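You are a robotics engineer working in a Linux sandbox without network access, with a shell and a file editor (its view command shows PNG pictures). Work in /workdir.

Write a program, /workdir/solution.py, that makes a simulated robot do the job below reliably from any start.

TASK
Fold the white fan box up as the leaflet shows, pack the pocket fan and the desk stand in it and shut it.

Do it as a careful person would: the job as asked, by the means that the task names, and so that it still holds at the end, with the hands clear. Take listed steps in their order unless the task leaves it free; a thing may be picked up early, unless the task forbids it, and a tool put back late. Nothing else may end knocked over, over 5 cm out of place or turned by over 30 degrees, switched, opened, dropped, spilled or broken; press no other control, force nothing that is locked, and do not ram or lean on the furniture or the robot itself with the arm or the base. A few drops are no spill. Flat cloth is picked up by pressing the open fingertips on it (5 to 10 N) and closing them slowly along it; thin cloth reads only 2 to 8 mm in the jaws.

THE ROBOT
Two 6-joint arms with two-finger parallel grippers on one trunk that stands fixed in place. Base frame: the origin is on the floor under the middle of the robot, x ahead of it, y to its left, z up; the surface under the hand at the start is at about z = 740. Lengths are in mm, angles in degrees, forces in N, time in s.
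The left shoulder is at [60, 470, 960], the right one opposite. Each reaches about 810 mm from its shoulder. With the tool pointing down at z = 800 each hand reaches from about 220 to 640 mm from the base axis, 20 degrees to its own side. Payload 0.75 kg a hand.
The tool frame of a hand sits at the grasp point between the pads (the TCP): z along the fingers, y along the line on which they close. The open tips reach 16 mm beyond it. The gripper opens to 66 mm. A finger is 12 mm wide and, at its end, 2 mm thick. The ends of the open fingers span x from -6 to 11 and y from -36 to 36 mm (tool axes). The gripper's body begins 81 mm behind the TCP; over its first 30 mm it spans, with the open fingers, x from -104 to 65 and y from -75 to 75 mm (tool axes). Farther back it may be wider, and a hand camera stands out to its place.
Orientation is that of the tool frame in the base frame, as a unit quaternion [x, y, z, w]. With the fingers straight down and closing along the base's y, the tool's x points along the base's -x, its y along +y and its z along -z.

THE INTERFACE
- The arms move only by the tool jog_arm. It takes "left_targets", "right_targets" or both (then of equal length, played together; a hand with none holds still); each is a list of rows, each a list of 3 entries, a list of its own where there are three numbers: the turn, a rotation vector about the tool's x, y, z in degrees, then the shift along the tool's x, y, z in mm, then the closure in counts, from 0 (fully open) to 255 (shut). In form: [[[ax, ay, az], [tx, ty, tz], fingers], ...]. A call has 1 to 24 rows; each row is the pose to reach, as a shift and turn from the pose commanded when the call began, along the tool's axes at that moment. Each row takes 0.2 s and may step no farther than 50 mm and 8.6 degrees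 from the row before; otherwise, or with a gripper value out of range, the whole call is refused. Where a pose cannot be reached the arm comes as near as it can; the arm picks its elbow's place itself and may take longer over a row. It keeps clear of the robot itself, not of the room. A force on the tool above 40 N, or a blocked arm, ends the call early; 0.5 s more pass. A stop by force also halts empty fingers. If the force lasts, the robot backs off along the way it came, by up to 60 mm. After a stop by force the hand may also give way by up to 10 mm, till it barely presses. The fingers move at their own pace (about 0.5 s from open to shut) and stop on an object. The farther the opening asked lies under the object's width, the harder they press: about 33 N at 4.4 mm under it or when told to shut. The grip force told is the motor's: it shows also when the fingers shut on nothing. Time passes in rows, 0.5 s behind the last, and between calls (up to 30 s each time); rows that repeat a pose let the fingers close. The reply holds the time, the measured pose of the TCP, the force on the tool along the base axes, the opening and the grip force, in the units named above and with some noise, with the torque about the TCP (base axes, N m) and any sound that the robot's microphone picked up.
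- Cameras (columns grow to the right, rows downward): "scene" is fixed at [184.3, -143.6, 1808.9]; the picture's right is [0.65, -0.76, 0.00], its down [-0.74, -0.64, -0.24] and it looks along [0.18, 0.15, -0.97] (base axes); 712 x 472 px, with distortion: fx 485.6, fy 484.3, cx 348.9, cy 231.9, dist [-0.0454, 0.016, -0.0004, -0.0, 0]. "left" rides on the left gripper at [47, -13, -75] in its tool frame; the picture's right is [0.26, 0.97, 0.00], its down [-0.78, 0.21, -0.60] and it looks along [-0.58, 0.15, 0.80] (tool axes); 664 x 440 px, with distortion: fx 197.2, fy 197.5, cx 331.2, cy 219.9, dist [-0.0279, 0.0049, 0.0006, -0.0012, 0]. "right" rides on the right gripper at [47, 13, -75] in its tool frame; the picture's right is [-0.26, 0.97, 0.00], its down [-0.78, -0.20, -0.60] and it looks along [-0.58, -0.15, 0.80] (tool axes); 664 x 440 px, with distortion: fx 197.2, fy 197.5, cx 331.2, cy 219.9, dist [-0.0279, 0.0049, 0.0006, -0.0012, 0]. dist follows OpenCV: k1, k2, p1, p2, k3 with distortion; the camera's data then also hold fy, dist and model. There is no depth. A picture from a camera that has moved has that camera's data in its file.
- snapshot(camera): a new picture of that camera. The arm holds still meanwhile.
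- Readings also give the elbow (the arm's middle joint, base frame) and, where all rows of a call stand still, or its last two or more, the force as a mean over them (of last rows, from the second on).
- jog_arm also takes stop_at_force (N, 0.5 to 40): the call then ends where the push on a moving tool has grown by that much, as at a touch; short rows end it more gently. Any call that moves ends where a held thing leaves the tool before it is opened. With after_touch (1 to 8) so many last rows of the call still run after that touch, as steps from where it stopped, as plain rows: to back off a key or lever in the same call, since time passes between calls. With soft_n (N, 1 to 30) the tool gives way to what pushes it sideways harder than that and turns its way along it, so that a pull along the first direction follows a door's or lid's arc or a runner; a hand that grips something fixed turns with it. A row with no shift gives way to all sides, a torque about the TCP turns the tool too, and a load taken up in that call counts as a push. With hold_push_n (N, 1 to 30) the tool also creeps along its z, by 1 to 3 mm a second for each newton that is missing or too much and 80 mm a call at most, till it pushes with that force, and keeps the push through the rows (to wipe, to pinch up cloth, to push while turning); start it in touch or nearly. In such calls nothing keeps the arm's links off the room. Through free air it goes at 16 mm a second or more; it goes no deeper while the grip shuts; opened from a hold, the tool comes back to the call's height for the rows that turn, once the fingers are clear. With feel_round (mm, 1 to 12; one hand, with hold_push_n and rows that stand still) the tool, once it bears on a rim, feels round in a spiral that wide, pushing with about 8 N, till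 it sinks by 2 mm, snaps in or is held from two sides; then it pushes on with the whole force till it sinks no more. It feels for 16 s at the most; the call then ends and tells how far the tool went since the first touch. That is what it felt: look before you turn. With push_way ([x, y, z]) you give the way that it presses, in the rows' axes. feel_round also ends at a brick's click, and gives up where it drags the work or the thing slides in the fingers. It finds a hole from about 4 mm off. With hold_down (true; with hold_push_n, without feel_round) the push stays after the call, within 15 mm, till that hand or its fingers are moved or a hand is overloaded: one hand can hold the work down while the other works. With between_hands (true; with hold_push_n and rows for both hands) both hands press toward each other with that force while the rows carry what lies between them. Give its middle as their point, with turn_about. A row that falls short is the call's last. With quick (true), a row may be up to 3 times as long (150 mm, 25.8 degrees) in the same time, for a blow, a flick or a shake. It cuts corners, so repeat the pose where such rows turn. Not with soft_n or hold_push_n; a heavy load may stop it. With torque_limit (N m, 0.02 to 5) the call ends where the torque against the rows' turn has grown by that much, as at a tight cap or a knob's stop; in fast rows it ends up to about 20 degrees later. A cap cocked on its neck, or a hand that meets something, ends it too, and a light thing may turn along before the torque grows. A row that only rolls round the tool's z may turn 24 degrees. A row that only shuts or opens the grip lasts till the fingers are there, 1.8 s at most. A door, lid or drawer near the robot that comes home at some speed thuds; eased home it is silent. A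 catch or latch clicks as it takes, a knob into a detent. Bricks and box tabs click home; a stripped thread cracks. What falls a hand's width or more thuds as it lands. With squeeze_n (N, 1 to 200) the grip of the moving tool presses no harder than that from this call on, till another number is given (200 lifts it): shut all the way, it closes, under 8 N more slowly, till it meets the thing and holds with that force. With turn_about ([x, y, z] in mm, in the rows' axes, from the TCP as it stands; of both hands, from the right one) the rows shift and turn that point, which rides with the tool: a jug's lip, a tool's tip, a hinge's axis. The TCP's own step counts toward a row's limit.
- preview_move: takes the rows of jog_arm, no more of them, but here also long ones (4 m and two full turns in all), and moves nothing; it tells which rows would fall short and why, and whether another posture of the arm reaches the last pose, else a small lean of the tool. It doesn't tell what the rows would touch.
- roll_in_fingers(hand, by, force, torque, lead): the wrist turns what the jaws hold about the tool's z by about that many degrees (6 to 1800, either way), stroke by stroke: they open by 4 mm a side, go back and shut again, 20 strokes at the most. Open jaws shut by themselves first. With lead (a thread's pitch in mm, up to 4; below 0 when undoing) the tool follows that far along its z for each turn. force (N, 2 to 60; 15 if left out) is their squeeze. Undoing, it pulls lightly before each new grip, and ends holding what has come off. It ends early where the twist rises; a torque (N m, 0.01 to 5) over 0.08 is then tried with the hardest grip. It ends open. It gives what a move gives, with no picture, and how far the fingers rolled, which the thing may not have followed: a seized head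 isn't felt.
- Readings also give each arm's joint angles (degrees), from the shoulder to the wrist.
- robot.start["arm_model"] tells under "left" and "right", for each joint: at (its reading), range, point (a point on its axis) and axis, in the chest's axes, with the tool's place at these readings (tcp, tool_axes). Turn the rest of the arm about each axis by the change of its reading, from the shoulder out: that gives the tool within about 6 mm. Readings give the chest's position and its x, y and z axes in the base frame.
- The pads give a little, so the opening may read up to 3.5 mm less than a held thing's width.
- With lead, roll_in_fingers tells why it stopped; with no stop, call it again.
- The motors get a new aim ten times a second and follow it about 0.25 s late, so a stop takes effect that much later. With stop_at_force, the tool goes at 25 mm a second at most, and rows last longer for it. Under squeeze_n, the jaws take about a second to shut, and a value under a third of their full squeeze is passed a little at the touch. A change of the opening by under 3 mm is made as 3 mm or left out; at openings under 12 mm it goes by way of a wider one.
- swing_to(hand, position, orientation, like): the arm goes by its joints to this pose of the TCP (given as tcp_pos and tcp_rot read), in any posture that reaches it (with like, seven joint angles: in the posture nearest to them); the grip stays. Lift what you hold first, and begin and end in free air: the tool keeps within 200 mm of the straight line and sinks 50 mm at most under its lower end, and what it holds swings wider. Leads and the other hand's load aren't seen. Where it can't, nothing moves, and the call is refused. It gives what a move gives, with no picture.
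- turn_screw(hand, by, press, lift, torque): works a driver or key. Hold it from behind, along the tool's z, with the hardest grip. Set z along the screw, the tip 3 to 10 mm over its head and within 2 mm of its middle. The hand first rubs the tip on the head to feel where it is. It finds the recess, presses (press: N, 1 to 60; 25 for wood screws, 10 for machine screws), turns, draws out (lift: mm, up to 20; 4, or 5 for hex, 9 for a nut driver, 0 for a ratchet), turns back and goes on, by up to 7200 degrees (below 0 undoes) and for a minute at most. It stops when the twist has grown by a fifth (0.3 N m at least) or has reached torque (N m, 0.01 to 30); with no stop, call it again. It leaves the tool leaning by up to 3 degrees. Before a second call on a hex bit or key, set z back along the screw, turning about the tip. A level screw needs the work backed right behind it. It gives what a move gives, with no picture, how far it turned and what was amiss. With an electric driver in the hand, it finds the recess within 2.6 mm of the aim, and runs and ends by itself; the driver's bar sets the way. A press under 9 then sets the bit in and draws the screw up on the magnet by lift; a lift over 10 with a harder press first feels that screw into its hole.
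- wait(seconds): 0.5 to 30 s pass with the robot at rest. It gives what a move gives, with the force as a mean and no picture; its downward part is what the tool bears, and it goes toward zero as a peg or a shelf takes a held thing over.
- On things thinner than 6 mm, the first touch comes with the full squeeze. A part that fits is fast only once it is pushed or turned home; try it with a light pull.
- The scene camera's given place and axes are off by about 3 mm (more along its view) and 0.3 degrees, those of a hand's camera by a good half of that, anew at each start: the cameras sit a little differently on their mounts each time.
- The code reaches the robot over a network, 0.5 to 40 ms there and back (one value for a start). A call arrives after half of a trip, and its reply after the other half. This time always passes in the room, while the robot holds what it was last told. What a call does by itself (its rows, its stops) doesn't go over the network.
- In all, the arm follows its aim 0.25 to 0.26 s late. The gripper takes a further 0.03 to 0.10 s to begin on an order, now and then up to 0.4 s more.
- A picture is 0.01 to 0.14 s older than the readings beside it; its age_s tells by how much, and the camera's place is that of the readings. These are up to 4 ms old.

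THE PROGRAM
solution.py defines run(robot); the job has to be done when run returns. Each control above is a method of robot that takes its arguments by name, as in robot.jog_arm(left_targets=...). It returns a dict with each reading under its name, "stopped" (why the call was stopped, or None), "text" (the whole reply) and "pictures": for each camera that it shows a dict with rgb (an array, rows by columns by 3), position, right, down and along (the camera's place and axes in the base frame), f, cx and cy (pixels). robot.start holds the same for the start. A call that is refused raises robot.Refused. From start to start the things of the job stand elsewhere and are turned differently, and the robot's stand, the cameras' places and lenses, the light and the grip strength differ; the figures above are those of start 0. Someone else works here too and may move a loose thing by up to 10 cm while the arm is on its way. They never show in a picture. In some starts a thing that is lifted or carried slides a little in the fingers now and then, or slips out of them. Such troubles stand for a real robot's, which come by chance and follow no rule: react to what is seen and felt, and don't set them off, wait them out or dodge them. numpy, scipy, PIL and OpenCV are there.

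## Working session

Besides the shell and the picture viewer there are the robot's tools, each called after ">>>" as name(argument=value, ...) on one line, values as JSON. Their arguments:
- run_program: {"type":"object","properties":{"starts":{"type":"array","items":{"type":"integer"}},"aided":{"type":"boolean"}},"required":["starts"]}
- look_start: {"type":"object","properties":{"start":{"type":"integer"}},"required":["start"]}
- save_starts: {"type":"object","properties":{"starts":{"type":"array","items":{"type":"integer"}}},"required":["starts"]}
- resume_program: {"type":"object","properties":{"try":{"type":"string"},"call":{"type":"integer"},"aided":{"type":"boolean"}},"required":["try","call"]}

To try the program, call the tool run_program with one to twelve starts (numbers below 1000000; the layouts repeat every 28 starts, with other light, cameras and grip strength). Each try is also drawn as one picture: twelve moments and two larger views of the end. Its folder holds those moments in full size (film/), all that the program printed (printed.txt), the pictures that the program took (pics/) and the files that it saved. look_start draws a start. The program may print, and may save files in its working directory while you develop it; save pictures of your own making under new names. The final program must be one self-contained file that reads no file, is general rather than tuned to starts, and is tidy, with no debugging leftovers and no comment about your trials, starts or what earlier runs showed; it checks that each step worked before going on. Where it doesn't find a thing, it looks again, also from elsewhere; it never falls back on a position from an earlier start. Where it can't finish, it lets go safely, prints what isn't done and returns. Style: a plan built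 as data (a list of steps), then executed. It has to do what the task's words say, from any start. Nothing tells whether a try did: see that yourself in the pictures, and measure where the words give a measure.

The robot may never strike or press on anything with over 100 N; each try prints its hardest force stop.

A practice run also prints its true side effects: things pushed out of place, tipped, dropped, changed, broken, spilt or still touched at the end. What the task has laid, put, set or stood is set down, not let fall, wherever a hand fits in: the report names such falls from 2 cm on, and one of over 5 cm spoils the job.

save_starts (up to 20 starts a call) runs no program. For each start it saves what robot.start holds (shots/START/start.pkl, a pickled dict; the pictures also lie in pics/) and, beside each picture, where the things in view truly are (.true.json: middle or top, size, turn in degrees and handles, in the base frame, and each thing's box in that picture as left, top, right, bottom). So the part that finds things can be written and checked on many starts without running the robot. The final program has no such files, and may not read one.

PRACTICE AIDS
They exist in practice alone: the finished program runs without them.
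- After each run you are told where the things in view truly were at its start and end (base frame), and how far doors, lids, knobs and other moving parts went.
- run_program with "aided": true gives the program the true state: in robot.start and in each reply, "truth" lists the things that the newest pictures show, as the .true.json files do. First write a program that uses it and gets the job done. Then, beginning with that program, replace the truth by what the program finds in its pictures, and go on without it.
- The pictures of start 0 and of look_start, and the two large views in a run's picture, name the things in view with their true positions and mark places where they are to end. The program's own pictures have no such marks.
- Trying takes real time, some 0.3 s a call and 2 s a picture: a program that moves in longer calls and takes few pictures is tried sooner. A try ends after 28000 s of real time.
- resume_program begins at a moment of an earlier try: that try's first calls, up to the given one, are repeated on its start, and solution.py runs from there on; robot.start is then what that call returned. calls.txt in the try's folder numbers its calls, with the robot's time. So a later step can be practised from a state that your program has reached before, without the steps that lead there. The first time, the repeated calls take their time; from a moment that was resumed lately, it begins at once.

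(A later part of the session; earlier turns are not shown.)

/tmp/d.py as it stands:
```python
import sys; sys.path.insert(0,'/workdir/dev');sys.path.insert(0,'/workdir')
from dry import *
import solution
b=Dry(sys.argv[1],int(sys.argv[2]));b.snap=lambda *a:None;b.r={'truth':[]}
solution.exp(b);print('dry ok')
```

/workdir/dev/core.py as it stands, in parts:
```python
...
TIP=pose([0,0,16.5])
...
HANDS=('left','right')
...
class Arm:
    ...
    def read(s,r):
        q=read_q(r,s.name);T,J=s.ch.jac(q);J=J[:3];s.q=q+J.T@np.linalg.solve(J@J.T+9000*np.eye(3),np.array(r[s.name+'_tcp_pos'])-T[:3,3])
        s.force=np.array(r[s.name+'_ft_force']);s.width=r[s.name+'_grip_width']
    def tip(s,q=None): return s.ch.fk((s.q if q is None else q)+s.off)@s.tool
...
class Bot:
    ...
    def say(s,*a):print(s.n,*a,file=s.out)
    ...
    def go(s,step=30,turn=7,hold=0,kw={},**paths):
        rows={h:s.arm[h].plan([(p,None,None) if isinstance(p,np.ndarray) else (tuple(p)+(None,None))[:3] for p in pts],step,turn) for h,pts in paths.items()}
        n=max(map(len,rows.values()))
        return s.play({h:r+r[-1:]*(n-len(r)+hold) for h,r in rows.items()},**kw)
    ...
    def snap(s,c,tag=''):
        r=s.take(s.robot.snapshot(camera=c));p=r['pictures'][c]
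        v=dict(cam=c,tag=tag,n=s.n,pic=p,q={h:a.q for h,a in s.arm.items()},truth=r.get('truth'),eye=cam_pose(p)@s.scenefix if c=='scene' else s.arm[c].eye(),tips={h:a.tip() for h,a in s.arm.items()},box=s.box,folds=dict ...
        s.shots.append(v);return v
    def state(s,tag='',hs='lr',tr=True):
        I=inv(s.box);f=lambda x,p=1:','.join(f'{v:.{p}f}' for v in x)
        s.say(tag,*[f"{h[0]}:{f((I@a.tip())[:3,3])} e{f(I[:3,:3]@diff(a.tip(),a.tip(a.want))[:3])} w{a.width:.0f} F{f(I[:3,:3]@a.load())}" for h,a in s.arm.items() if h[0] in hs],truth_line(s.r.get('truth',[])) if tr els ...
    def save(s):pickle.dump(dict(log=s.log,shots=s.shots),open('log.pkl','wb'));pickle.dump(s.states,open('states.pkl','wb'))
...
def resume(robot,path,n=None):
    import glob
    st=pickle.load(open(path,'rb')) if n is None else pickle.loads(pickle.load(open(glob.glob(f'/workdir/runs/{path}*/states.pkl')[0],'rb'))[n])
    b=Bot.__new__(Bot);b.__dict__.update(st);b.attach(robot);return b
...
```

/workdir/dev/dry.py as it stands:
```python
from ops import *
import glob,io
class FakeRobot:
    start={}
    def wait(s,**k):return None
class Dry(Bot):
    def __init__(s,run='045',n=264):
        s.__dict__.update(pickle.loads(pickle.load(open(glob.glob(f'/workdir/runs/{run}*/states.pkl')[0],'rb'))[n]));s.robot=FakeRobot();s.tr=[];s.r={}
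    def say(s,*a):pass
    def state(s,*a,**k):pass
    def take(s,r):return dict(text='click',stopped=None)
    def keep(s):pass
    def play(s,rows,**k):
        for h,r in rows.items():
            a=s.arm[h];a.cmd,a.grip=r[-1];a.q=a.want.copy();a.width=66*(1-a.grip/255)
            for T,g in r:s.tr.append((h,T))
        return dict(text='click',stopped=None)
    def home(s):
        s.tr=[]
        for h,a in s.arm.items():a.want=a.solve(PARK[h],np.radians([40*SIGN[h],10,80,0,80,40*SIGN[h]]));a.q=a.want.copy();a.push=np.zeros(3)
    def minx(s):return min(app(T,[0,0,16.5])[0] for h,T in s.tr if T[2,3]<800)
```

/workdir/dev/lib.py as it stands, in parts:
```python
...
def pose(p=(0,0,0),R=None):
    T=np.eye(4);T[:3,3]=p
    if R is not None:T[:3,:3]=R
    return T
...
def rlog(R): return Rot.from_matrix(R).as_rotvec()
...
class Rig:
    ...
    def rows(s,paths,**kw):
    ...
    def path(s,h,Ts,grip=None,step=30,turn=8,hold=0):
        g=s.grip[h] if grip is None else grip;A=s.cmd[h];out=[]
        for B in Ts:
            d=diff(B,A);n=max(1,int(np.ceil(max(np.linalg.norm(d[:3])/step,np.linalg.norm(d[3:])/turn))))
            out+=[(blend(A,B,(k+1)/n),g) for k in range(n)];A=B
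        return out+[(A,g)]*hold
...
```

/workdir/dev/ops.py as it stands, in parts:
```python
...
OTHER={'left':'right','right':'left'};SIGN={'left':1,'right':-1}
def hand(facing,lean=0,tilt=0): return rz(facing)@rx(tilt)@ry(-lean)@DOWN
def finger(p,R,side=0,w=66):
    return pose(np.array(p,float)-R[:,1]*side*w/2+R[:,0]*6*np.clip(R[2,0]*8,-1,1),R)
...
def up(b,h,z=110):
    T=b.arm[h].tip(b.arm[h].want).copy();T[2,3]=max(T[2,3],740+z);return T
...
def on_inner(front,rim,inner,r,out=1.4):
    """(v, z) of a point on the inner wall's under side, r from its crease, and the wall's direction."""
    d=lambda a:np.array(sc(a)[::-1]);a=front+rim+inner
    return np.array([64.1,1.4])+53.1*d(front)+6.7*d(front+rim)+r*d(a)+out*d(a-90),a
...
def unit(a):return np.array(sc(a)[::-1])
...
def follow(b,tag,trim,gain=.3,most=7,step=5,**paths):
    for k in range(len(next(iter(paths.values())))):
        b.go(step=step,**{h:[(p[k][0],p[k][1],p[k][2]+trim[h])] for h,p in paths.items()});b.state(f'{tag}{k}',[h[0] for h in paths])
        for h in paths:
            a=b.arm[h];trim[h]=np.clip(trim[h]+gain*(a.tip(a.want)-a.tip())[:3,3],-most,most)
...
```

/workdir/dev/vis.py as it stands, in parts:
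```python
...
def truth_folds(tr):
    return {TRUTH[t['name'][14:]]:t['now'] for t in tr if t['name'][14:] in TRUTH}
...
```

```bash
cd /workdir; for r in 071 070 045 041; do echo == $r; cat runs/${r}_start21/out.txt | cut -c1-200 | tail -40; done
```

```text
== 071
249 r0 l:45.9,171.0,75.7 e1.7,3.0,0.4 w66 F-0.8,-1.4,-0.3 | 391,13,741 y-9 front=45 inner=34 Fbe=85 Ffe=86 Fs=89 Nbe=86 Nfe=86 Ns=87 rim=2
250 r0 l:45.9,149.6,81.5 e1.7,2.8,1.1 w66 F-0.4,-2.5,-0.5 | 391,13,741 y-9 front=48 inner=37
251 r1 l:44.7,122.7,89.6 e0.5,0.8,0.5 w66 F-0.1,-3.6,-1.0 | 391,13,741 y-9 front=62 inner=38
252 r2 l:44.3,91.5,88.8 e0.1,-1.0,-0.0 w66 F-2.6,-2.3,-0.3 | 391,13,741 y-9 front=78 inner=43 Ffe=89 Nfe=88 rim=4
253 r3 l:43.6,66.4,77.2 e-0.6,0.6,-1.9 w66 F-1.3,-3.5,-1.8 | 391,13,741 y-9 front=90 inner=55 Nfe=90 rim=9
254 r4 l:44.2,61.4,67.6 e0.0,2.1,-2.0 w65 F0.7,-5.6,-4.2 | 391,13,741 y-9 inner=67 Ffe=90 rim=13
255 r5 l:45.4,58.9,60.8 e1.2,1.1,-0.8 w65 F-0.9,-4.1,-4.7 | 391,13,741 y-9 inner=78
256 r6 l:45.3,59.9,50.5 e1.2,1.7,-0.4 w66 F-0.9,-3.1,-5.1 | 391,13,741 y-9 inner=94
257 r7 l:45.3,62.2,40.8 e1.1,0.8,0.5 w66 F-0.4,-1.7,-5.7 | 391,13,741 y-9 inner=109
258 m l:45.7,57.8,38.8 e1.5,0.8,2.4 w66 F1.7,-2.4,-4.9 | 391,13,741 y-9 inner=111 rim=11
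259 c l:45.6,53.8,38.9 e1.4,-3.2,2.5 w48 F-1.7,2.4,-2.2 | 391,13,741 y-9 front=85 inner=116
260 m l:45.6,54.1,34.9 e1.4,0.6,2.5 w48 F0.1,-0.9,-3.8 | 391,13,741 y-9 front=87 inner=121
261 c l:44.5,51.0,35.1 e0.3,-2.5,2.7 w34 F0.9,0.6,-4.2 | 392,13,741 y-8 inner=124 rim=9
262 >> stopped in row 1 (left hand): the held thing left the tool; the commanded pose is now the measured one
262 m l:44.5,51.5,33.0 e0.0,0.0,0.0 w33 F0.0,0.0,0.0 | 392,14,741 y-8 inner=127
263 c l:45.5,52.6,33.1 e1.0,1.1,0.0 w25 F-0.4,-0.5,0.0 | 392,13,741 y-9 front=90 inner=134
264 shut l:45.8,52.8,33.2 e1.3,1.3,0.1 w17 F-0.5,-0.6,-0.0 | 392,10,742 y-9 rim=22
== 070
231 60 l:50.2,134.4,32.5 e6.1,15.1,-2.3 w66 F-2.7,-14.3,-0.9 | 390,13,741 y-8 front=4 inner=20 Fbe=85 Ffe=85 Fs=92 Nbe=86 Nfe=86 Ns=88 rim=8
232 peak l:57.3,97.5,41.8 e13.2,21.2,-0.0 w66 F-4.5,-14.3,-4.3 | 391,12,741 y-9 front=7 inner=55 rim=14
234 held l:57.1,93.9,40.9 e13.1,17.6,-1.0 w66 F-6.3,-17.9,-5.1 | 391,12,741 y-9 inner=62
235 held l:57.1,93.4,40.9 e13.0,17.2,-0.9 w66 F-6.5,-17.6,-5.0 | 391,12,741 y-9 inner=64
236 free l:45.8,132.2,86.9 e1.7,3.4,-0.8 w66 F-0.7,-1.9,0.1 | 391,12,741 y-9 front=0 inner=34 rim=1
237 l0 l:48.1,109.5,24.3 e4.4,8.8,-1.0 w66 F-2.6,-5.3,-1.9 | 391,13,741 y-9 front=3 inner=42 rim=4
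238 l0 l:48.5,99.6,28.9 e4.8,1.4,2.3 w66 F-4.6,-9.6,4.2 | 391,13,741 y-9 front=6 inner=46 rim=5
239 l1 l:48.1,97.0,37.7 e4.4,0.8,2.3 w66 F-7.6,-8.6,2.4 | 391,13,741 y-9 front=14 inner=45
240 l2 l:47.7,95.4,42.7 e3.9,2.4,-1.1 w66 F-10.9,-8.2,2.8 | 391,13,741 y-9 front=18 inner=42
241 l3 l:46.7,91.2,51.1 e3.0,3.7,-2.4 w66 F-9.7,-10.5,0.7 | 391,13,741 y-9 front=26
242 l4 l:46.7,83.8,60.7 e3.0,5.2,-2.9 w66 F-9.4,-12.5,-1.1 | 391,13,741 y-9 front=36 Fs=90
243 l5 l:46.6,71.1,72.2 e2.9,3.1,0.5 w66 F-7.2,-13.8,-5.1 | 391,13,741 y-9 front=52
244 l6 l:46.0,56.6,79.4 e2.3,0.8,2.0 w66 F-8.3,-11.3,-7.1 | 391,13,741 y-9 front=65 Ffe=88
245 l7 l:45.1,42.2,81.7 e1.4,-0.5,1.3 w66 F-7.2,-9.9,-8.1 | 391,13,741 y-9 front=78 Nfe=88
246 l8 l:44.6,30.1,82.0 e0.9,-1.5,1.2 w65 F-7.6,-6.7,-7.3 | 391,13,741 y-9 front=89 Ffe=90
247 l9 l:44.9,27.1,80.8 e1.2,2.2,0.8 w66 F-5.3,-9.7,-10.6 | 391,13,741 y-9 inner=47 Nfe=90 rim=8
248 lifted l:45.1,97.2,128.1 e1.4,1.5,-2.1 w66 F-2.2,0.4,2.0 | 391,13,741 y-9 front=45 inner=34 Ffe=86 Nfe=86 rim=2
249 r0 l:47.4,147.5,83.6 e3.2,4.5,3.2 w65 F0.4,-3.9,-3.2 | 391,13,741 y-9 front=32 inner=52 rim=6
250 r0 l:44.6,118.5,83.2 e0.4,1.3,-0.2 w66 F-0.9,-1.2,0.4 | 391,13,741 y-9 front=34 inner=34 rim=0
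251 r1 l:44.2,97.8,81.7 e0.1,1.9,0.4 w66 F0.8,-4.6,-2.5 | 391,13,741 y-9 inner=36
252 r2 l:43.6,78.1,73.8 e-0.6,2.3,0.3 w66 F2.8,-6.5,-5.5 | 391,13,741 y-9 front=21 inner=69 rim=9
253 r3 l:43.0,63.2,58.3 e-1.2,3.3,-2.7 w66 F1.2,-4.8,-4.2 | 391,13,741 y-9 front=12 inner=99
254 r4 l:43.1,59.7,47.6 e-1.0,1.0,-1.5 w66 F0.5,-2.0,-4.4 | 391,13,741 y-9 front=4 inner=113
255 r5 l:42.8,57.7,42.0 e-1.4,-3.7,1.8 w66 F0.9,1.4,-5.1 | 391,13,741 y-9 front=-0 inner=121
256 m l:42.8,55.1,39.5 e-1.3,-1.9,3.1 w66 F3.1,-1.0,-5.8 | 391,13,741 y-9 inner=126
257 c l:44.3,58.4,35.7 e0.1,1.4,-0.7 w48 F1.0,-1.4,-2.6 | 391,13,741 y-9 front=15 inner=65 rim=0
258 m l:44.2,58.3,30.3 e0.1,4.8,-2.0 w48 F1.8,-3.6,-2.6 | 391,13,741 y-9
259 c l:44.1,57.8,30.3 e-0.1,4.3,-2.1 w33 F1.8,-3.4,-2.5 | 392,13,741 y-9
260 m l:44.4,57.7,27.2 e0.3,1.7,-3.2 w33 F-2.1,1.0,1.3 | 392,13,741 y-9
261 c l:44.5,57.8,27.4 e0.4,1.8,-3.0 w25 F-2.0,0.9,1.0 | 392,13,741 y-9
262 shut l:44.6,57.7,27.6 e0.5,1.7,-2.8 w1 F-2.1,0.9,1.0 | 392,13,741 y-9
== 045
254 sq16 l:50.2,53.3,15.7 e1.0,1.6,-0.0 w8 F-2.0,0.4,1.3 
254     89.9 70.7 109.4 8.5 17.3
255 sq10 l:49.9,53.1,15.9 e0.7,1.4,0.1 w9 F-1.5,0.1,1.0 
255     89.9 71.1 109.0 8.7 10.6
256 sq7 l:49.8,53.1,15.7 e0.6,1.4,-0.1 w9 F-1.8,0.4,1.3 
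256     89.9 71.3 108.7 8.8 7.0
257 f8 l:48.5,54.0,15.6 e-0.7,2.3,-0.2 w9 F1.0,-1.9,-8.7 
257     89.9 72.6 107.5 8.8 7.3
258 f16 l:48.3,54.0,14.8 e-0.9,2.2,-1.0 w9 F0.2,-1.2,-15.5 
258     89.7 80.0 100.3 9.0 7.8
259 >> heard: click, click
259 f24 l:43.2,56.9,5.2 e-6.0,5.1,-10.5 w9 F0.2,-0.6,-17.4 
259     89.6 80.8 99.6 9.0 7.7
261 sq5 l:46.5,55.7,10.9 e-2.8,4.0,-4.9 w9 F2.6,-3.1,0.9 
261     89.6 80.8 99.6 9.0 7.7
262 sq3 l:46.9,55.7,11.4 e-2.4,3.9,-4.4 w9 F2.4,-3.1,0.7 
262     89.6 80.8 99.6 9.2 4.1
263 open l:47.5,54.5,12.4 e-1.7,2.8,-3.4 w40 F1.5,-2.3,0.8 
263     89.5 80.4 98.7 40.1 0.1
264 up l:50.4,53.3,105.8 e1.1,1.6,-4.2 w40 F-2.6,1.0,3.6 
264     89.5 80.4 98.7 40.1 0.0
== 041
242 tilt [-0.2 -0.6 -0.1]
243 r3 l:49.3,51.6,16.2 e0.1,-0.2,-0.0 w22 F0.8,-0.6,-0.6 | 400,12,742 y-8 front=89 inner=66 Fbe=85 Fs=90 Nbe=86 Ns=90 rim=95
243   g 21.2 21.8 [-3.1 -0.5 -0.6]
244 r6 l:49.4,51.8,16.8 e0.1,0.0,0.2 w21 F-0.7,0.8,0.6 | 400,12,742 y-8
244   g 19.9 21.2 [-6.2 -0.9 -0.6]
245 r9 l:49.1,51.9,17.2 e-0.2,0.0,0.2 w21 F0.9,-0.8,-0.8 | 400,12,742 y-8
245   g 18.7 20.9 [-9.1 -0.6 -0.8]
246 r12 l:49.1,52.1,17.7 e-0.2,0.2,0.3 w20 F0.3,-0.4,-0.5 | 400,12,742 y-8 inner=68 rim=93
246   g 25.1 20.4 [-12.2  -0.7  -1. ]
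247 full l:49.1,52.1,17.8 e-0.2,0.2,0.4 w20 F0.2,-0.3,-0.5 | 400,12,742 y-8
247   g 31.5 20.1 [-12.2  -0.7  -1. ]
248 r6 l:49.5,52.1,17.7 e0.2,0.3,1.1 w20 F1.7,-2.0,-7.2 | 400,12,741 y-8 inner=70
248   g 31.7 19.9 [-6.3 -0.3 -0.3]
249 r0 l:50.3,51.4,17.2 e1.0,-0.3,1.5 w20 F-0.6,-0.2,-5.4 | 401,11,741 y-8 rim=92
249   g 33.1 20.4 [-0.6 -0.6 -0.1]
250 r-4 l:50.5,51.1,16.7 e1.2,-0.7,1.5 w21 F-0.2,-0.7,-5.5 | 401,11,741 y-8 inner=75 rim=88
250   g 33.1 21.2 [ 3.3 -0.4  0.1]
251 r-8 l:50.8,50.9,16.3 e1.6,-0.9,1.7 w22 F-1.8,0.4,-3.8 | 401,11,742 y-8 front=90 inner=78 rim=85
251   g 32.5 21.9 [ 7.  -0.4 -0.1]
252 r-12 l:51.4,50.6,19.6 e2.1,-1.3,5.5 w23 F-1.3,-0.6,-5.3 | 401,11,744 y-8 tilt2 back=2 inner=79
252   g 33.0 22.6 [10.4 -0.5 -0.2]
253 r0 l:50.6,53.3,16.0 e1.4,1.6,0.2 w8 F-1.5,-0.1,0.7 | 401,7,742 y-8 back=-0 inner=110 rim=71
253   g 31.7 8.3 [-0.3 -0.8 -0.2]
255 open l:49.7,53.7,14.4 e0.5,2.0,-1.4 w40 F-2.2,0.6,2.3 | 400,7,742 y-8
256 up l:50.8,52.9,104.9 e1.5,1.2,-5.1 w40 F-3.5,1.6,4.5 | 400,7,742 y-8
```

```bash
cd /workdir; cat >> dev/ops.py <<'E'
def lever(rim):
    H=np.array([64.1,54.5])+6.7*unit(90+rim);d=np.array([59.3,52.4])-H
    return np.degrees(np.arctan2(-d[0],d[1])%(2*np.pi)-np.arcsin(1.4/np.linalg.norm(d)))-rim
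def push_home(b,h,u=40,s=42,lean=5):
    R=hand(0,lean);o=OTHER[h];B=b.box[:3,:3]
    def at(rim,inner,f):
        p,d=on_inner(90,rim,inner,s);return (b.box@finger([u,*p],R,-1,66),66,B@[0,*(f*unit(d+80))])
    K=[(13,120,6),(13,130,6),(14,137,9)]+[(r,lever(r),f) for r,f in((22,15),(34,16),(46,16),(58,16),(68,18),(76,20))]
    P=[at(*k) for k in K];trim={h:np.zeros(3),o:np.zeros(3)};T=b.arm[o].tip(b.arm[o].want)
    follow(b,'p',trim,most=6,**{h:P,o:[(T,None,B@[0,-.7*(B.T@p[2])[1],-22]) for p in P]})
E
cat > solution.py <<'E'
import sys; sys.path.insert(0,'/workdir/dev')
from ops import *
def run(robot):
    b=resume(robot,'071',257)
    try: exp(b)
    finally: b.save()
def exp(b):
    push_home(b,'left');b.snap('right')
E
ulimit -v 2500000; export OMP_NUM_THREADS=1; python3 /tmp/d.py 071 257
```

```text
dry ok
```

>>> resume_program(try="071_start21", call=257, aided=true)

```text
start 21: the program ran to its end; ended at 453 s after 10 calls; force stops 0; side effects: fan box is still touched; fan box inner is still touched; picture: runs/072_start21/film.png
truly, at the start (base frame, mm): white fan box middle [393.0, 94.0, 741.0], turned -178.0 degrees; pocket fan middle [329.0, 394.0, 751.0], turned 43.0 degrees; white fan box inside top [393.0, 93.0, 743.0], turned -178.0 degrees; desk stand middle [471.0, -259.0, 748.0], turned -125.0 degrees; white fan box inner wall middle [388.0, 244.0, 741.0], turned to -0.0 degrees (shut 90.0, open 0.0); white fan box wall top middle [389.0, 215.0, 741.0], turned to -0.0 degrees (shut 90.0, open 0.0); white fan box front wall middle [390.0, 185.0, 741.0], turned to -0.0 degrees (shut 90.0, open 0.0); white fan box left front ear middle [543.0, 189.0, 741.0], turned to -0.0 degrees (shut 90.0, open 0.0); white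 fan box right back ear middle [243.0, -1.0, 741.0], turned to 0.0 degrees (shut 90.0, open 0.0); white fan box right lid wing middle [258.0, -90.0, 741.0], turned to 0.0 degrees (shut 90.0, open 0.0); white fan box back wall middle [396.0, 4.0, 741.0], turned to -0.0 degrees (shut 90.0, open 0.0); white fan box right side middle [240.0, 89.0, 741.0], turned to 0.0 degrees (shut 90.0, open 0.0); white fan box lid middle [399.0, -82.0, 741.0], turned to -0.0 degrees (shut 90.0, open 0.0); white fan box left side middle [546.0, 99.0, 741.0], turned to 0.0 degrees (shut 90.0, open 0.0); white fan box lid flap middle [402.0, -163.0, 741.0], turned to -0.0 degrees (shut 90.0, open 0.0); white fan box right front ear middle [237.0, 179.0, 741.0], turned to -0.0 degrees (shut 90.0, open 0.0)
truly, at the end (base frame, mm): white fan box middle [390.0, 15.0, 741.0], turned 173.0 degrees; pocket fan middle [329.0, 394.0, 751.0], turned 43.0 degrees; white fan box inside top [389.0, 13.0, 743.0], turned 173.0 degrees; desk stand middle [511.0, -281.0, 748.0], turned -124.0 degrees; white fan box front wall middle [398.0, 78.0, 768.0], turned to 90.7 degrees (shut 90.0, open 0.0); white fan box inner wall middle [397.0, 72.0, 773.0], turned to 125.1 degrees (shut 90.0, open 0.0); white fan box wall top middle [398.0, 75.0, 797.0], turned to 51.6 degrees (shut 90.0, open 0.0); white fan box right back ear middle [285.0, -34.0, 769.0], turned to 86.2 degrees (shut 90.0, open 0.0); white fan box back wall middle [378.0, -75.0, 742.0], turned to 0.0 degrees (shut 90.0, open 0.0); white fan box right side middle [264.0, 31.0, 768.0], turned to 88.9 degrees (shut 90.0, open 0.0); white fan box left side middle [515.0, -1.0, 768.0], turned to 89.4 degrees (shut 90.0, open 0.0); white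 fan box left back ear middle [478.0, -60.0, 768.0], turned to 85.0 degrees (shut 90.0, open 0.0); white fan box lid middle [367.0, -160.0, 742.0], turned to -0.0 degrees (shut 90.0, open 0.0); white fan box right lid wing middle [226.0, -145.0, 742.0], turned to 0.0 degrees (shut 90.0, open 0.0); white fan box left lid wing middle [507.0, -181.0, 742.0], turned to 0.0 degrees (shut 90.0, open 0.0); white fan box lid flap middle [357.0, -240.0, 742.0], turned to 0.0 degrees (shut 90.0, open 0.0)
truly, parts that move: white fan box inner wall turns from 90 (shut) to 0 (open) degrees: -0 at the start, -0 to 134.3 on the way, 125.1 at the end; white fan box wall top turns from 90 (shut) to 0 (open) degrees: -0 at the start, -0 to 51.6 on the way, 51.6 at the end; white fan box front wall turns from 90 (shut) to 0 (open) degrees: -0 at the start, -0 to 90.7 on the way, 90.7 at the end; white fan box left front ear turns from 90 (shut) to 0 (open) degrees: -0 at the start, -0 to -0 on the way, -0 at the end; white fan box right back ear turns from 90 (shut) to 0 (open) degrees: 0 at the start, 0 to 86.2 on the way, 86.2 at the end; white fan box right lid wing turns from 90 (shut) to 0 (open) degrees: 0 at the start, 0 to 0 on the way, 0 at the end; white fan box back wall turns from 90 (shut) to 0 (open) degrees: -0 at the start, -0 to -0 on the way, 0 at the end; white fan box right side turns from 90 (shut) to 0 (open) degrees: 0 at the start, 0 to 88.9 on the way, 88.9 at the end
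```

```bash
cd /workdir; dev/o
```

```text
runs/072_start21
258 p0 l:44.7,66.8,32.5 e0.5,2.9,-1.3 w66 F1.5,0.9,-5.9 r:-36.0,-5.9,7.4 e4.0,1.3,0.9 w7 F-3.3,-7.4,-18.3 | 391,13,741 y-9 front=89 inner=124 Fbe=85 Fs=88 Nbe=86 Ns=87 rim=12
259 p1 l:44.5,69.1,29.0 e0.4,-0.1,0.3 w66 F-0.7,4.2,-3.9 r:-36.1,-6.0,7.5 e3.9,1.3,1.0 w7 F-3.4,-5.8,-19.7 | 391,13,741 y-9 inner=130
260 p2 l:44.8,71.8,26.4 e0.7,-2.1,1.1 w66 F-1.3,8.6,-5.3 r:-36.1,-6.0,7.4 e3.9,1.2,0.9 w7 F-6.0,-11.0,-19.3 | 391,13,741 y-9 front=90 inner=134
261 p3 l:44.8,74.0,24.4 e0.6,-1.7,0.9 w66 F-2.0,15.2,-8.2 r:-36.2,-6.1,7.5 e3.8,1.2,1.0 w7 F-6.2,-13.3,-20.1 | 391,13,741 y-9 rim=17
262 p4 l:43.9,77.8,21.9 e-0.3,-1.1,0.9 w66 F-1.1,16.8,-8.3 r:-36.5,-5.7,7.5 e3.5,1.6,1.0 w7 F-7.9,-16.9,-19.5 | 391,14,741 y-8 inner=132 rim=25
263 p5 l:44.1,80.5,20.6 e-0.0,-1.9,1.9 w66 F0.1,17.4,-8.4 r:-36.6,-5.8,7.5 e3.4,1.5,1.0 w7 F-8.2,-16.6,-20.2 | 391,14,741 y-8 inner=131 rim=31
264 p6 l:44.0,83.2,19.2 e-0.2,-3.0,2.5 w66 F-0.3,19.9,-7.3 r:-36.5,-5.8,7.5 e3.5,1.5,1.0 w7 F-9.3,-19.4,-19.8 | 391,14,741 y-8 inner=129 Ns=89 rim=38
265 p7 l:43.4,85.9,17.9 e-0.8,-3.7,2.6 w66 F0.8,23.0,-7.8 r:-36.9,-5.9,7.4 e3.1,1.4,0.9 w7 F-7.6,-18.3,-21.1 | 390,14,741 y-8 inner=128 rim=43
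266 p8 l:42.6,90.5,17.4 e-1.6,-2.0,2.9 w66 F2.9,25.2,-9.7 r:-38.0,-5.7,7.7 e2.0,1.6,1.2 w7 F-6.6,-19.2,-22.2 | 390,15,741 y-7 inner=125 rim=51
```

```bash
cd /workdir; python3 - <<'E'
s=open('dev/ops.py').read()
i=s.index('def push_home')
s=s[:i]+'''def push_home(b,h,u=40,s=42,lean=5):
    R=hand(0,lean);o=OTHER[h];B=b.box[:3,:3]
    def at(rim,inner,f):
        p,d=on_inner(90,rim,inner,s);w=min(66,76-p[0]);return (b.box@finger([u,*p],R,-1,w),w,B@[0,*(f*unit(d+75))])
    K=[(13,120,6),(13,132,7),(18,136,12),(30,132,16),(42,128,19),(52,125,21)]
    P=[at(*k) for k in K];trim={h:np.zeros(3),o:np.zeros(3)};T=b.arm[o].tip(b.arm[o].want)
    follow(b,'p',trim,most=4,**{h:P,o:[(T,None,B@[0,-.7*(B.T@p[2])[1],-22]) for p in P]})
    b.go(hold=7,kw=dict(squeeze_n=28),**{h:[(None,0)]});b.state('shut')
    a=b.arm[h];a.want=a.q.copy()
    b.go(hold=6,kw=dict(squeeze_n=8),**{h:[(None,0,[0,0,0])],o:[(None,None,[0,0,-10])]});b.state('light')
    for f in(12,18,24,30):
        r=b.go(hold=3,**{h:[(None,None,[0,0,-f])]});b.state(f'f{f}',h[0])
        if 'click' in r['text']:break
    b.go(**{h:[(None,None,[0,0,0])]});b.go(hold=3,kw=dict(squeeze_n=200),**{h:[(None,40)]});b.go(**{h:[up(b,h)]});b.state('up',h[0])
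'''
open('dev/ops.py','w').write(s)
E
ulimit -v 2500000; export OMP_NUM_THREADS=1; python3 /tmp/d.py 071 257
```

```text
dry ok
```

>>> resume_program(try="071_start21", call=257, aided=true)

```text
start 21: the program ran to its end; ended at 466 s after 16 calls; force stops 0; side effects: fan box is still touched; picture: runs/073_start21/film.png
truly, at the start (base frame, mm): white fan box middle [393.0, 94.0, 741.0], turned -178.0 degrees; pocket fan middle [329.0, 394.0, 751.0], turned 43.0 degrees; white fan box inside top [393.0, 93.0, 743.0], turned -178.0 degrees; desk stand middle [471.0, -259.0, 748.0], turned -125.0 degrees; white fan box inner wall middle [388.0, 244.0, 741.0], turned to -0.0 degrees (shut 90.0, open 0.0); white fan box wall top middle [389.0, 215.0, 741.0], turned to -0.0 degrees (shut 90.0, open 0.0); white fan box front wall middle [390.0, 185.0, 741.0], turned to -0.0 degrees (shut 90.0, open 0.0); white fan box left front ear middle [543.0, 189.0, 741.0], turned to -0.0 degrees (shut 90.0, open 0.0); white fan box right back ear middle [243.0, -1.0, 741.0], turned to 0.0 degrees (shut 90.0, open 0.0); white fan box right lid wing middle [258.0, -90.0, 741.0], turned to 0.0 degrees (shut 90.0, open 0.0); white fan box back wall middle [396.0, 4.0, 741.0], turned to -0.0 degrees (shut 90.0, open 0.0); white fan box right side middle [240.0, 89.0, 741.0], turned to 0.0 degrees (shut 90.0, open 0.0); white fan box lid middle [399.0, -82.0, 741.0], turned to -0.0 degrees (shut 90.0, open 0.0); white fan box left side middle [546.0, 99.0, 741.0], turned to 0.0 degrees (shut 90.0, open 0.0); white fan box lid flap middle [402.0, -163.0, 741.0], turned to -0.0 degrees (shut 90.0, open 0.0); white fan box right front ear middle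 [237.0, 179.0, 741.0], turned to -0.0 degrees (shut 90.0, open 0.0)
truly, at the end (base frame, mm): white fan box middle [388.0, 23.0, 741.0], turned 175.0 degrees; pocket fan middle [329.0, 394.0, 751.0], turned 43.0 degrees; white fan box inside top [388.0, 21.0, 743.0], turned 175.0 degrees; desk stand middle [511.0, -281.0, 748.0], turned -124.0 degrees; white fan box right back ear middle [286.0, -32.0, 769.0], turned to 85.7 degrees (shut 90.0, open 0.0); white fan box back wall middle [381.0, -68.0, 742.0], turned to 0.0 degrees (shut 90.0, open 0.0); white fan box inner wall middle [394.0, 95.0, 798.0], turned to 75.6 degrees (shut 90.0, open 0.0); white fan box right side middle [261.0, 33.0, 768.0], turned to 88.2 degrees (shut 90.0, open 0.0); white fan box wall top middle [396.0, 119.0, 787.0], turned to 33.6 degrees (shut 90.0, open 0.0); white fan box front wall middle [395.0, 103.0, 763.0], turned to 52.1 degrees (shut 90.0, open 0.0); white fan box left side middle [515.0, 13.0, 768.0], turned to 89.7 degrees (shut 90.0, open 0.0); white fan box left back ear middle [481.0, -48.0, 768.0], turned to 84.9 degrees (shut 90.0, open 0.0); white fan box lid middle [375.0, -153.0, 742.0], turned to -0.0 degrees (shut 90.0, open 0.0); white fan box right lid wing middle [233.0, -145.0, 742.0], turned to 0.0 degrees (shut 90.0, open 0.0); white fan box left lid wing middle [515.0, -167.0, 742.0], turned to 0.0 degrees (shut 90.0, open 0.0); white fan box lid flap middle [368.0, -234.0, 741.0], turned to 0.0 degrees (shut 90.0, open 0.0)
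truly, parts that move: white fan box inner wall turns from 90 (shut) to 0 (open) degrees: -0 at the start, -0 to 135.3 on the way, 75.6 at the end; white fan box wall top turns from 90 (shut) to 0 (open) degrees: -0 at the start, -0 to 60.1 on the way, 33.6 at the end; white fan box front wall turns from 90 (shut) to 0 (open) degrees: -0 at the start, -0 to 90.6 on the way, 52.1 at the end; white fan box left front ear turns from 90 (shut) to 0 (open) degrees: -0 at the start, -0 to -0 on the way, -0 at the end; white fan box right back ear turns from 90 (shut) to 0 (open) degrees: 0 at the start, 0 to 86.2 on the way, 85.7 at the end; white fan box right lid wing turns from 90 (shut) to 0 (open) degrees: 0 at the start, 0 to 0 on the way, 0 at the end; white fan box back wall turns from 90 (shut) to 0 (open) degrees: -0 at the start, -0 to -0 on the way, 0 at the end; white fan box right side turns from 90 (shut) to 0 (open) degrees: 0 at the start, 0 to 89.5 on the way, 88.2 at the end
```

```bash
cd /workdir; dev/o
```

```text
runs/073_start21
258 p0 l:43.7,57.9,29.7 e-0.4,4.4,-4.1 w46 F0.4,1.0,-3.6 r:-36.1,-5.9,7.4 e3.9,1.4,0.9 w7 F-3.5,-7.6,-18.2 | 391,13,741 y-9 front=89 inner=129 Fbe=85 Fs=88 Nbe=86 Ns=88 rim=11
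259 p1 l:43.3,57.2,25.3 e-0.8,0.5,-2.5 w39 F0.4,3.8,-3.0 r:-36.1,-5.9,7.4 e3.9,1.4,0.9 w7 F-4.1,-8.1,-18.7 | 391,13,741 y-8 inner=135
260 p2 l:43.6,57.5,22.4 e-0.6,-1.7,-1.7 w34 F-0.4,10.2,-4.3 r:-36.1,-5.8,7.4 e3.9,1.4,0.9 w7 F-4.5,-10.2,-19.4 | 391,13,741 y-8 front=90 rim=16
261 p3 l:43.4,61.2,18.3 e-0.7,-0.0,-2.8 w31 F0.3,14.6,-4.7 r:-36.2,-5.8,7.5 e3.8,1.4,1.0 w7 F-5.2,-12.9,-20.0 | 391,14,741 y-8 inner=132 rim=29
262 p4 l:42.9,62.6,16.6 e-1.2,-0.9,-2.1 w27 F1.2,19.0,-4.2 r:-36.4,-5.9,7.4 e3.6,1.4,1.0 w7 F-7.2,-19.6,-19.3 | 391,14,741 y-8 inner=130 rim=36
263 p5 l:41.9,64.9,15.4 e-2.3,-0.7,-1.8 w22 F2.7,22.0,-3.4 r:-36.8,-6.0,7.6 e3.2,1.2,1.1 w7 F-6.5,-20.7,-20.3 | 391,15,741 y-8 inner=127 rim=44
264 shut l:39.1,67.2,14.7 e-5.0,1.6,-2.5 w8 F7.6,18.0,-6.7 r:-38.2,-5.5,7.4 e1.8,1.8,1.0 w7 F-6.4,-22.8,-19.4 | 389,18,741 y-6 inner=122 Ns=90 rim=57
265 light l:39.4,67.4,14.9 e0.3,0.2,0.2 w9 F-0.1,0.0,-0.1 r:-38.2,-4.6,7.4 e1.8,2.7,0.9 w7 F-2.0,-5.9,-5.7 | 390,18,741 y-6
266 f12 l:39.5,67.5,14.6 e0.4,0.2,-0.1 w9 F-0.6,0.3,-11.6 | 390,18,741 y-6 inner=120 rim=59
267 f18 l:39.5,67.4,14.4 e0.4,0.2,-0.2 w9 F-1.3,0.9,-16.9 | 390,18,741 y-6
268 f24 l:37.7,67.9,9.9 e-1.4,0.7,-4.8 w9 F-2.6,2.3,-18.8 | 390,19,741 y-6
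269 f30 l:34.7,68.2,4.4 e-4.4,1.0,-10.2 w9 F-3.3,3.8,-20.2 | 390,19,741 y-6
272 up l:41.7,70.3,107.8 e2.5,3.1,-2.2 w40 F-2.0,-0.8,2.2 | 388,23,741 y-5 front=52 inner=76 rim=34
```

```bash
cd /workdir; cat > solution.py <<'E'
import sys; sys.path.insert(0,'/workdir/dev')
from ops import *
def run(robot):
    b=resume(robot,'073',265)
    try: exp(b)
    finally: b.save()
def exp(b):
    h,o='left','right';u=-80
    v=(inv(b.box)@b.arm[h].tip())[1,3]-3-5
    P=lambda z:b.box@pose([u,v,z],hand(90,5))
    b.go(step=12,**{o:[(None,None,[0,0,0]),up(b,o,25),up(b,o,80)]})
    b.go(**{o:[(P(85),20)]});b.go(step=6,**{o:[P(68),P(59)]});b.state('rim')
    for f in(10,15,20,25,30,34):
        r=b.go(hold=3,**{o:[(None,None,[0,0,-f])],h:[(None,None,[0,0,-min(f,15)])]});b.state(f'f{f}');b.say(truth_folds(b.r['truth'])['rim'],b.r['right_ft_force'],b.r['left_ft_force'])
        if 'click' in r['text']:break
    b.go(**{k:[(None,None,[0,0,0])] for k in HANDS});b.go(hold=3,kw=dict(squeeze_n=200),**{h:[(None,40)]});b.go(**{k:[up(b,k)] for k in HANDS});b.state('up')
E
ulimit -v 2500000; export OMP_NUM_THREADS=1; sed -i "s/b.r={'truth':\[\]}/b.r={'truth':[],'right_ft_force':0,'left_ft_force':0}/" /tmp/d.py; python3 /tmp/d.py 073 265 2>&1 | tail -2
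```

```text
                                                                                                        ~~~~~~~~~~~~~~~~~~~~~~~~~^^^^^^^
KeyError: 'rim'
```

>>> resume_program(try="073_start21", call=265, aided=true)

```text
start 21: the program crashed; ended at 461 s after 2 calls; force stops 0; side effects: fan box front is still touched; fan box inner is still touched; picture: runs/074_start21/film.png
truly, at the start (base frame, mm): white fan box middle [393.0, 94.0, 741.0], turned -178.0 degrees; pocket fan middle [329.0, 394.0, 751.0], turned 43.0 degrees; white fan box inside top [393.0, 93.0, 743.0], turned -178.0 degrees; desk stand middle [471.0, -259.0, 748.0], turned -125.0 degrees; white fan box inner wall middle [388.0, 244.0, 741.0], turned to -0.0 degrees (shut 90.0, open 0.0); white fan box wall top middle [389.0, 215.0, 741.0], turned to -0.0 degrees (shut 90.0, open 0.0); white fan box front wall middle [390.0, 185.0, 741.0], turned to -0.0 degrees (shut 90.0, open 0.0); white fan box left front ear middle [543.0, 189.0, 741.0], turned to -0.0 degrees (shut 90.0, open 0.0); white fan box right back ear middle [243.0, -1.0, 741.0], turned to 0.0 degrees (shut 90.0, open 0.0); white fan box right lid wing middle [258.0, -90.0, 741.0], turned to 0.0 degrees (shut 90.0, open 0.0); white fan box back wall middle [396.0, 4.0, 741.0], turned to -0.0 degrees (shut 90.0, open 0.0); white fan box right side middle [240.0, 89.0, 741.0], turned to 0.0 degrees (shut 90.0, open 0.0); white fan box lid middle [399.0, -82.0, 741.0], turned to -0.0 degrees (shut 90.0, open 0.0); white fan box left side middle [546.0, 99.0, 741.0], turned to 0.0 degrees (shut 90.0, open 0.0); white fan box lid flap middle [402.0, -163.0, 741.0], turned to -0.0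 degrees (shut 90.0, open 0.0); white fan box right front ear middle [237.0, 179.0, 741.0], turned to -0.0 degrees (shut 90.0, open 0.0)
truly, at the end (base frame, mm): white fan box middle [391.0, 20.0, 742.0], turned 173.0 degrees; pocket fan middle [329.0, 394.0, 751.0], turned 43.0 degrees; white fan box inside top [390.0, 18.0, 743.0], turned 173.0 degrees; desk stand middle [511.0, -281.0, 748.0], turned -124.0 degrees; white fan box inner wall middle [397.0, 77.0, 773.0], turned to 120.5 degrees (shut 90.0, open 0.0); white fan box front wall middle [398.0, 83.0, 769.0], turned to 90.5 degrees (shut 90.0, open 0.0); white fan box wall top middle [397.0, 80.0, 797.0], turned to 58.7 degrees (shut 90.0, open 0.0); white fan box right front ear middle [301.0, 91.0, 769.0], turned to 90.0 degrees (shut 90.0, open 0.0); white fan box right side middle [265.0, 34.0, 769.0], turned to 89.5 degrees (shut 90.0, open 0.0); white fan box left side middle [516.0, 5.0, 769.0], turned to 89.7 degrees (shut 90.0, open 0.0); white fan box right back ear middle [287.0, -32.0, 768.0], turned to 86.2 degrees (shut 90.0, open 0.0); white fan box left back ear middle [480.0, -55.0, 768.0], turned to 84.9 degrees (shut 90.0, open 0.0); white fan box back wall middle [380.0, -71.0, 742.0], turned to 0.3 degrees (shut 90.0, open 0.0); white fan box lid middle [370.0, -155.0, 742.0], turned to 0.0 degrees (shut 90.0, open 0.0); white fan box right lid wing middle [229.0, -142.0, 742.0], turned to 0.0 degrees (shut 90.0, open 0.0); white fan box left lid wing middle [511.0, -175.0, 742.0], turned to 0.0 degrees (shut 90.0, open 0.0)
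truly, parts that move: white fan box inner wall turns from 90 (shut) to 0 (open) degrees: -0 at the start, -0 to 135.3 on the way, 120.5 at the end; white fan box wall top turns from 90 (shut) to 0 (open) degrees: -0 at the start, -0 to 58.7 on the way, 58.7 at the end; white fan box front wall turns from 90 (shut) to 0 (open) degrees: -0 at the start, -0 to 90.6 on the way, 90.5 at the end; white fan box left front ear turns from 90 (shut) to 0 (open) degrees: -0 at the start, -0 to -0 on the way, -0 at the end; white fan box right back ear turns from 90 (shut) to 0 (open) degrees: 0 at the start, 0 to 86.2 on the way, 86.2 at the end; white fan box right lid wing turns from 90 (shut) to 0 (open) degrees: 0 at the start, 0 to 0 on the way, 0 at the end; white fan box back wall turns from 90 (shut) to 0 (open) degrees: -0 at the start, -0 to 0.3 on the way, 0.3 at the end; white fan box right side turns from 90 (shut) to 0 (open) degrees: 0 at the start, 0 to 89.5 on the way, 89.5 at the end
Traceback (most recent call last):
  File "solution.py", line 5, in run
    try: exp(b)
         ~~~^^^
  File "solution.py", line 12, in exp
    b.go(**{o:[(P(85),20)]});b.go(step=6,**{o:[P(68),P(59)]});b.state('rim')
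    ~~~~^^^^^^^^^^^^^^^^^^^^
  File "/workdir/dev/core.py", line 85, in go
    return s.play({h:r+r[-1:]*(n-len(r)+hold) for h,r in rows.items()},**kw)
           ~~~~~~^^^^^^^^^^^^^^^^^^^^^^^^^^^^^^^^^^^^^^^^^^^^^^^^^^^^^^^^^^^
  File "/workdir/dev/core.py", line 78, in play
    if 'out of reach' in r['text']:raise RuntimeError('out of reach')
                                   ^^^^^^^^^^^^^^^^^^^^^^^^^^^^^^^^^^
RuntimeError: out of reach
```

```bash
cd /workdir; dev/o
```

```text
runs/074_start21
267 >> right hand out of reach, approached as far as the arm can: row 3 (row 3: the arm would meet the other arm; short by 6.0 mm and 3.0 degrees)
```

```bash
cd /workdir; cat > solution.py <<'E'
import sys; sys.path.insert(0,'/workdir/dev')
from ops import *
def run(robot):
    b=resume(robot,'073',265)
    try: exp(b)
    finally: b.save()
def exp(b):
    h,o='left','right';u=-85
    v=(inv(b.box)@b.arm[h].tip())[1,3]-7-4
    P=lambda z,v=v:b.box@finger([u,v,z],hand(90,38))
    b.go(step=12,**{o:[(None,None,[0,0,0]),up(b,o,25),up(b,o,80)]})
    b.go(**{o:[(P(85,-10),20),P(80)]});b.go(step=6,**{o:[P(66),P(57)]});b.state('rim')
    for f in(10,15,20,25,30,34):
        r=b.go(hold=3,**{o:[(None,None,[0,0,-f])],h:[(None,None,[0,0,-min(f,15)])]});b.state(f'f{f}');b.say(truth_folds(b.r['truth']).get('rim'),b.r['right_ft_force'],b.r['left_ft_force'])
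        if 'click' in r['text']:break
    b.go(**{k:[(None,None,[0,0,0])] for k in HANDS});b.go(hold=3,kw=dict(squeeze_n=200),**{h:[(None,40)]});b.go(**{k:[up(b,k)] for k in HANDS});b.state('up')
E
ulimit -v 2500000; export OMP_NUM_THREADS=1; python3 /tmp/d.py 073 265 2>&1 | tail -2
```

```text
dry ok
```

>>> resume_program(try="073_start21", call=265, aided=true)

```text
start 21: the program crashed; ended at 460 s after 2 calls; force stops 0; side effects: fan box front is still touched; fan box inner is still touched; picture: runs/075_start21/film.png
truly, at the start (base frame, mm): white fan box middle [393.0, 94.0, 741.0], turned -178.0 degrees; pocket fan middle [329.0, 394.0, 751.0], turned 43.0 degrees; white fan box inside top [393.0, 93.0, 743.0], turned -178.0 degrees; desk stand middle [471.0, -259.0, 748.0], turned -125.0 degrees; white fan box inner wall middle [388.0, 244.0, 741.0], turned to -0.0 degrees (shut 90.0, open 0.0); white fan box wall top middle [389.0, 215.0, 741.0], turned to -0.0 degrees (shut 90.0, open 0.0); white fan box front wall middle [390.0, 185.0, 741.0], turned to -0.0 degrees (shut 90.0, open 0.0); white fan box left front ear middle [543.0, 189.0, 741.0], turned to -0.0 degrees (shut 90.0, open 0.0); white fan box right back ear middle [243.0, -1.0, 741.0], turned to 0.0 degrees (shut 90.0, open 0.0); white fan box right lid wing middle [258.0, -90.0, 741.0], turned to 0.0 degrees (shut 90.0, open 0.0); white fan box back wall middle [396.0, 4.0, 741.0], turned to -0.0 degrees (shut 90.0, open 0.0); white fan box right side middle [240.0, 89.0, 741.0], turned to 0.0 degrees (shut 90.0, open 0.0); white fan box lid middle [399.0, -82.0, 741.0], turned to -0.0 degrees (shut 90.0, open 0.0); white fan box left side middle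 [546.0, 99.0, 741.0], turned to 0.0 degrees (shut 90.0, open 0.0); white fan box lid flap middle [402.0, -163.0, 741.0], turned to -0.0 degrees (shut 90.0, open 0.0); white fan box right front ear middle [237.0, 179.0, 741.0], turned to -0.0 degrees (shut 90.0, open 0.0)
truly, at the end (base frame, mm): white fan box middle [390.0, 20.0, 742.0], turned 173.0 degrees; pocket fan middle [329.0, 394.0, 751.0], turned 43.0 degrees; white fan box inside top [390.0, 18.0, 743.0], turned 173.0 degrees; desk stand middle [511.0, -281.0, 748.0], turned -124.0 degrees; white fan box inner wall middle [397.0, 77.0, 773.0], turned to 120.5 degrees (shut 90.0, open 0.0); white fan box front wall middle [398.0, 83.0, 769.0], turned to 90.5 degrees (shut 90.0, open 0.0); white fan box wall top middle [397.0, 80.0, 797.0], turned to 58.8 degrees (shut 90.0, open 0.0); white fan box right front ear middle [301.0, 91.0, 769.0], turned to 90.0 degrees (shut 90.0, open 0.0); white fan box right side middle [265.0, 34.0, 769.0], turned to 89.5 degrees (shut 90.0, open 0.0); white fan box left side middle [516.0, 5.0, 769.0], turned to 89.7 degrees (shut 90.0, open 0.0); white fan box right back ear middle [286.0, -32.0, 768.0], turned to 85.8 degrees (shut 90.0, open 0.0); white fan box left back ear middle [480.0, -55.0, 768.0], turned to 84.9 degrees (shut 90.0, open 0.0); white fan box back wall middle [380.0, -70.0, 742.0], turned to 0.3 degrees (shut 90.0, open 0.0); white fan box lid middle [370.0, -155.0, 742.0], turned to 0.0 degrees (shut 90.0, open 0.0); white fan box right lid wing middle [229.0, -142.0, 742.0], turned to 0.0 degrees (shut 90.0, open 0.0); white fan box left lid wing middle [510.0, -175.0, 742.0], turned to 0.0 degrees (shut 90.0, open 0.0)
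truly, parts that move: white fan box inner wall turns from 90 (shut) to 0 (open) degrees: -0 at the start, -0 to 120.9 on the way, 120.5 at the end; white fan box wall top turns from 90 (shut) to 0 (open) degrees: -0 at the start, -0 to 58.8 on the way, 58.8 at the end; white fan box front wall turns from 90 (shut) to 0 (open) degrees: -0 at the start, -0 to 90.5 on the way, 90.5 at the end; white fan box left front ear turns from 90 (shut) to 0 (open) degrees: -0 at the start, -0 to -0 on the way, -0 at the end; white fan box right back ear turns from 90 (shut) to 0 (open) degrees: 0 at the start, 0 to 86.2 on the way, 85.8 at the end; white fan box right lid wing turns from 90 (shut) to 0 (open) degrees: 0 at the start, 0 to 0 on the way, 0 at the end; white fan box back wall turns from 90 (shut) to 0 (open) degrees: -0 at the start, -0 to 0.3 on the way, 0.3 at the end; white fan box right side turns from 90 (shut) to 0 (open) degrees: 0 at the start, 0 to 89.5 on the way, 89.5 at the end
Traceback (most recent call last):
  File "solution.py", line 5, in run
    try: exp(b)
         ~~~^^^
  File "solution.py", line 12, in exp
    b.go(**{o:[(P(85,-10),20),P(80)]});b.go(step=6,**{o:[P(66),P(57)]});b.state('rim')
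    ~~~~^^^^^^^^^^^^^^^^^^^^^^^^^^^^^^
  File "/workdir/dev/core.py", line 85, in go
    return s.play({h:r+r[-1:]*(n-len(r)+hold) for h,r in rows.items()},**kw)
           ~~~~~~^^^^^^^^^^^^^^^^^^^^^^^^^^^^^^^^^^^^^^^^^^^^^^^^^^^^^^^^^^^
  File "/workdir/dev/core.py", line 78, in play
    if 'out of reach' in r['text']:raise RuntimeError('out of reach')
                                   ^^^^^^^^^^^^^^^^^^^^^^^^^^^^^^^^^^
RuntimeError: out of reach
```

```bash
cd /workdir; dev/o
```

```text
runs/075_start21
267 >> right hand out of reach, approached as far as the arm can: row 5 (row 5: the arm would meet the other arm; short by 9.0 mm and 0.0 degrees)
```

```bash
cd /workdir; cat > solution.py <<'E'
import sys,re; sys.path.insert(0,'/workdir/dev')
from ops import *
def run(robot):
    b=resume(robot,'073',265)
    try: exp(b)
    finally: b.save()
def probe(b,h,Ts):
    a=b.arm[h];I=inv(a.cmd);rows=[]
    for T in Ts:
        D=I@T@inv(TIP);rows.append([np.degrees(rlog(D[:3,:3])).tolist(),D[:3,3].tolist(),int(a.grip)])
    return b.robot.preview_move(**{h+'_targets':rows})['text']
def exp(b):
    h,o='left','right'
    b.go(step=12,**{o:[(None,None,[0,0,0]),up(b,o,25),up(b,o,80)]})
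    b.go(**{o:[b.box@finger([-130,-30,90],hand(90,30))]})
    first=True
    for facing in(90,45,135,180):
        for lean,tilt in((0,0),(20,0),(40,0),(55,0),(0,25),(0,-25)):
            us=np.arange(-150,-35,5)
            t=probe(b,o,[b.box@finger([u,54,57],hand(facing,lean,tilt)) for u in us])
            if first:b.say(t);first=False
            m=re.search(r'row (\d+)[^\n]{0,80}',t)
            b.say(facing,lean,tilt,us[int(m[1])-1] if m else None,m[0] if m else t[:80])
E

```

```text
(no output)
```

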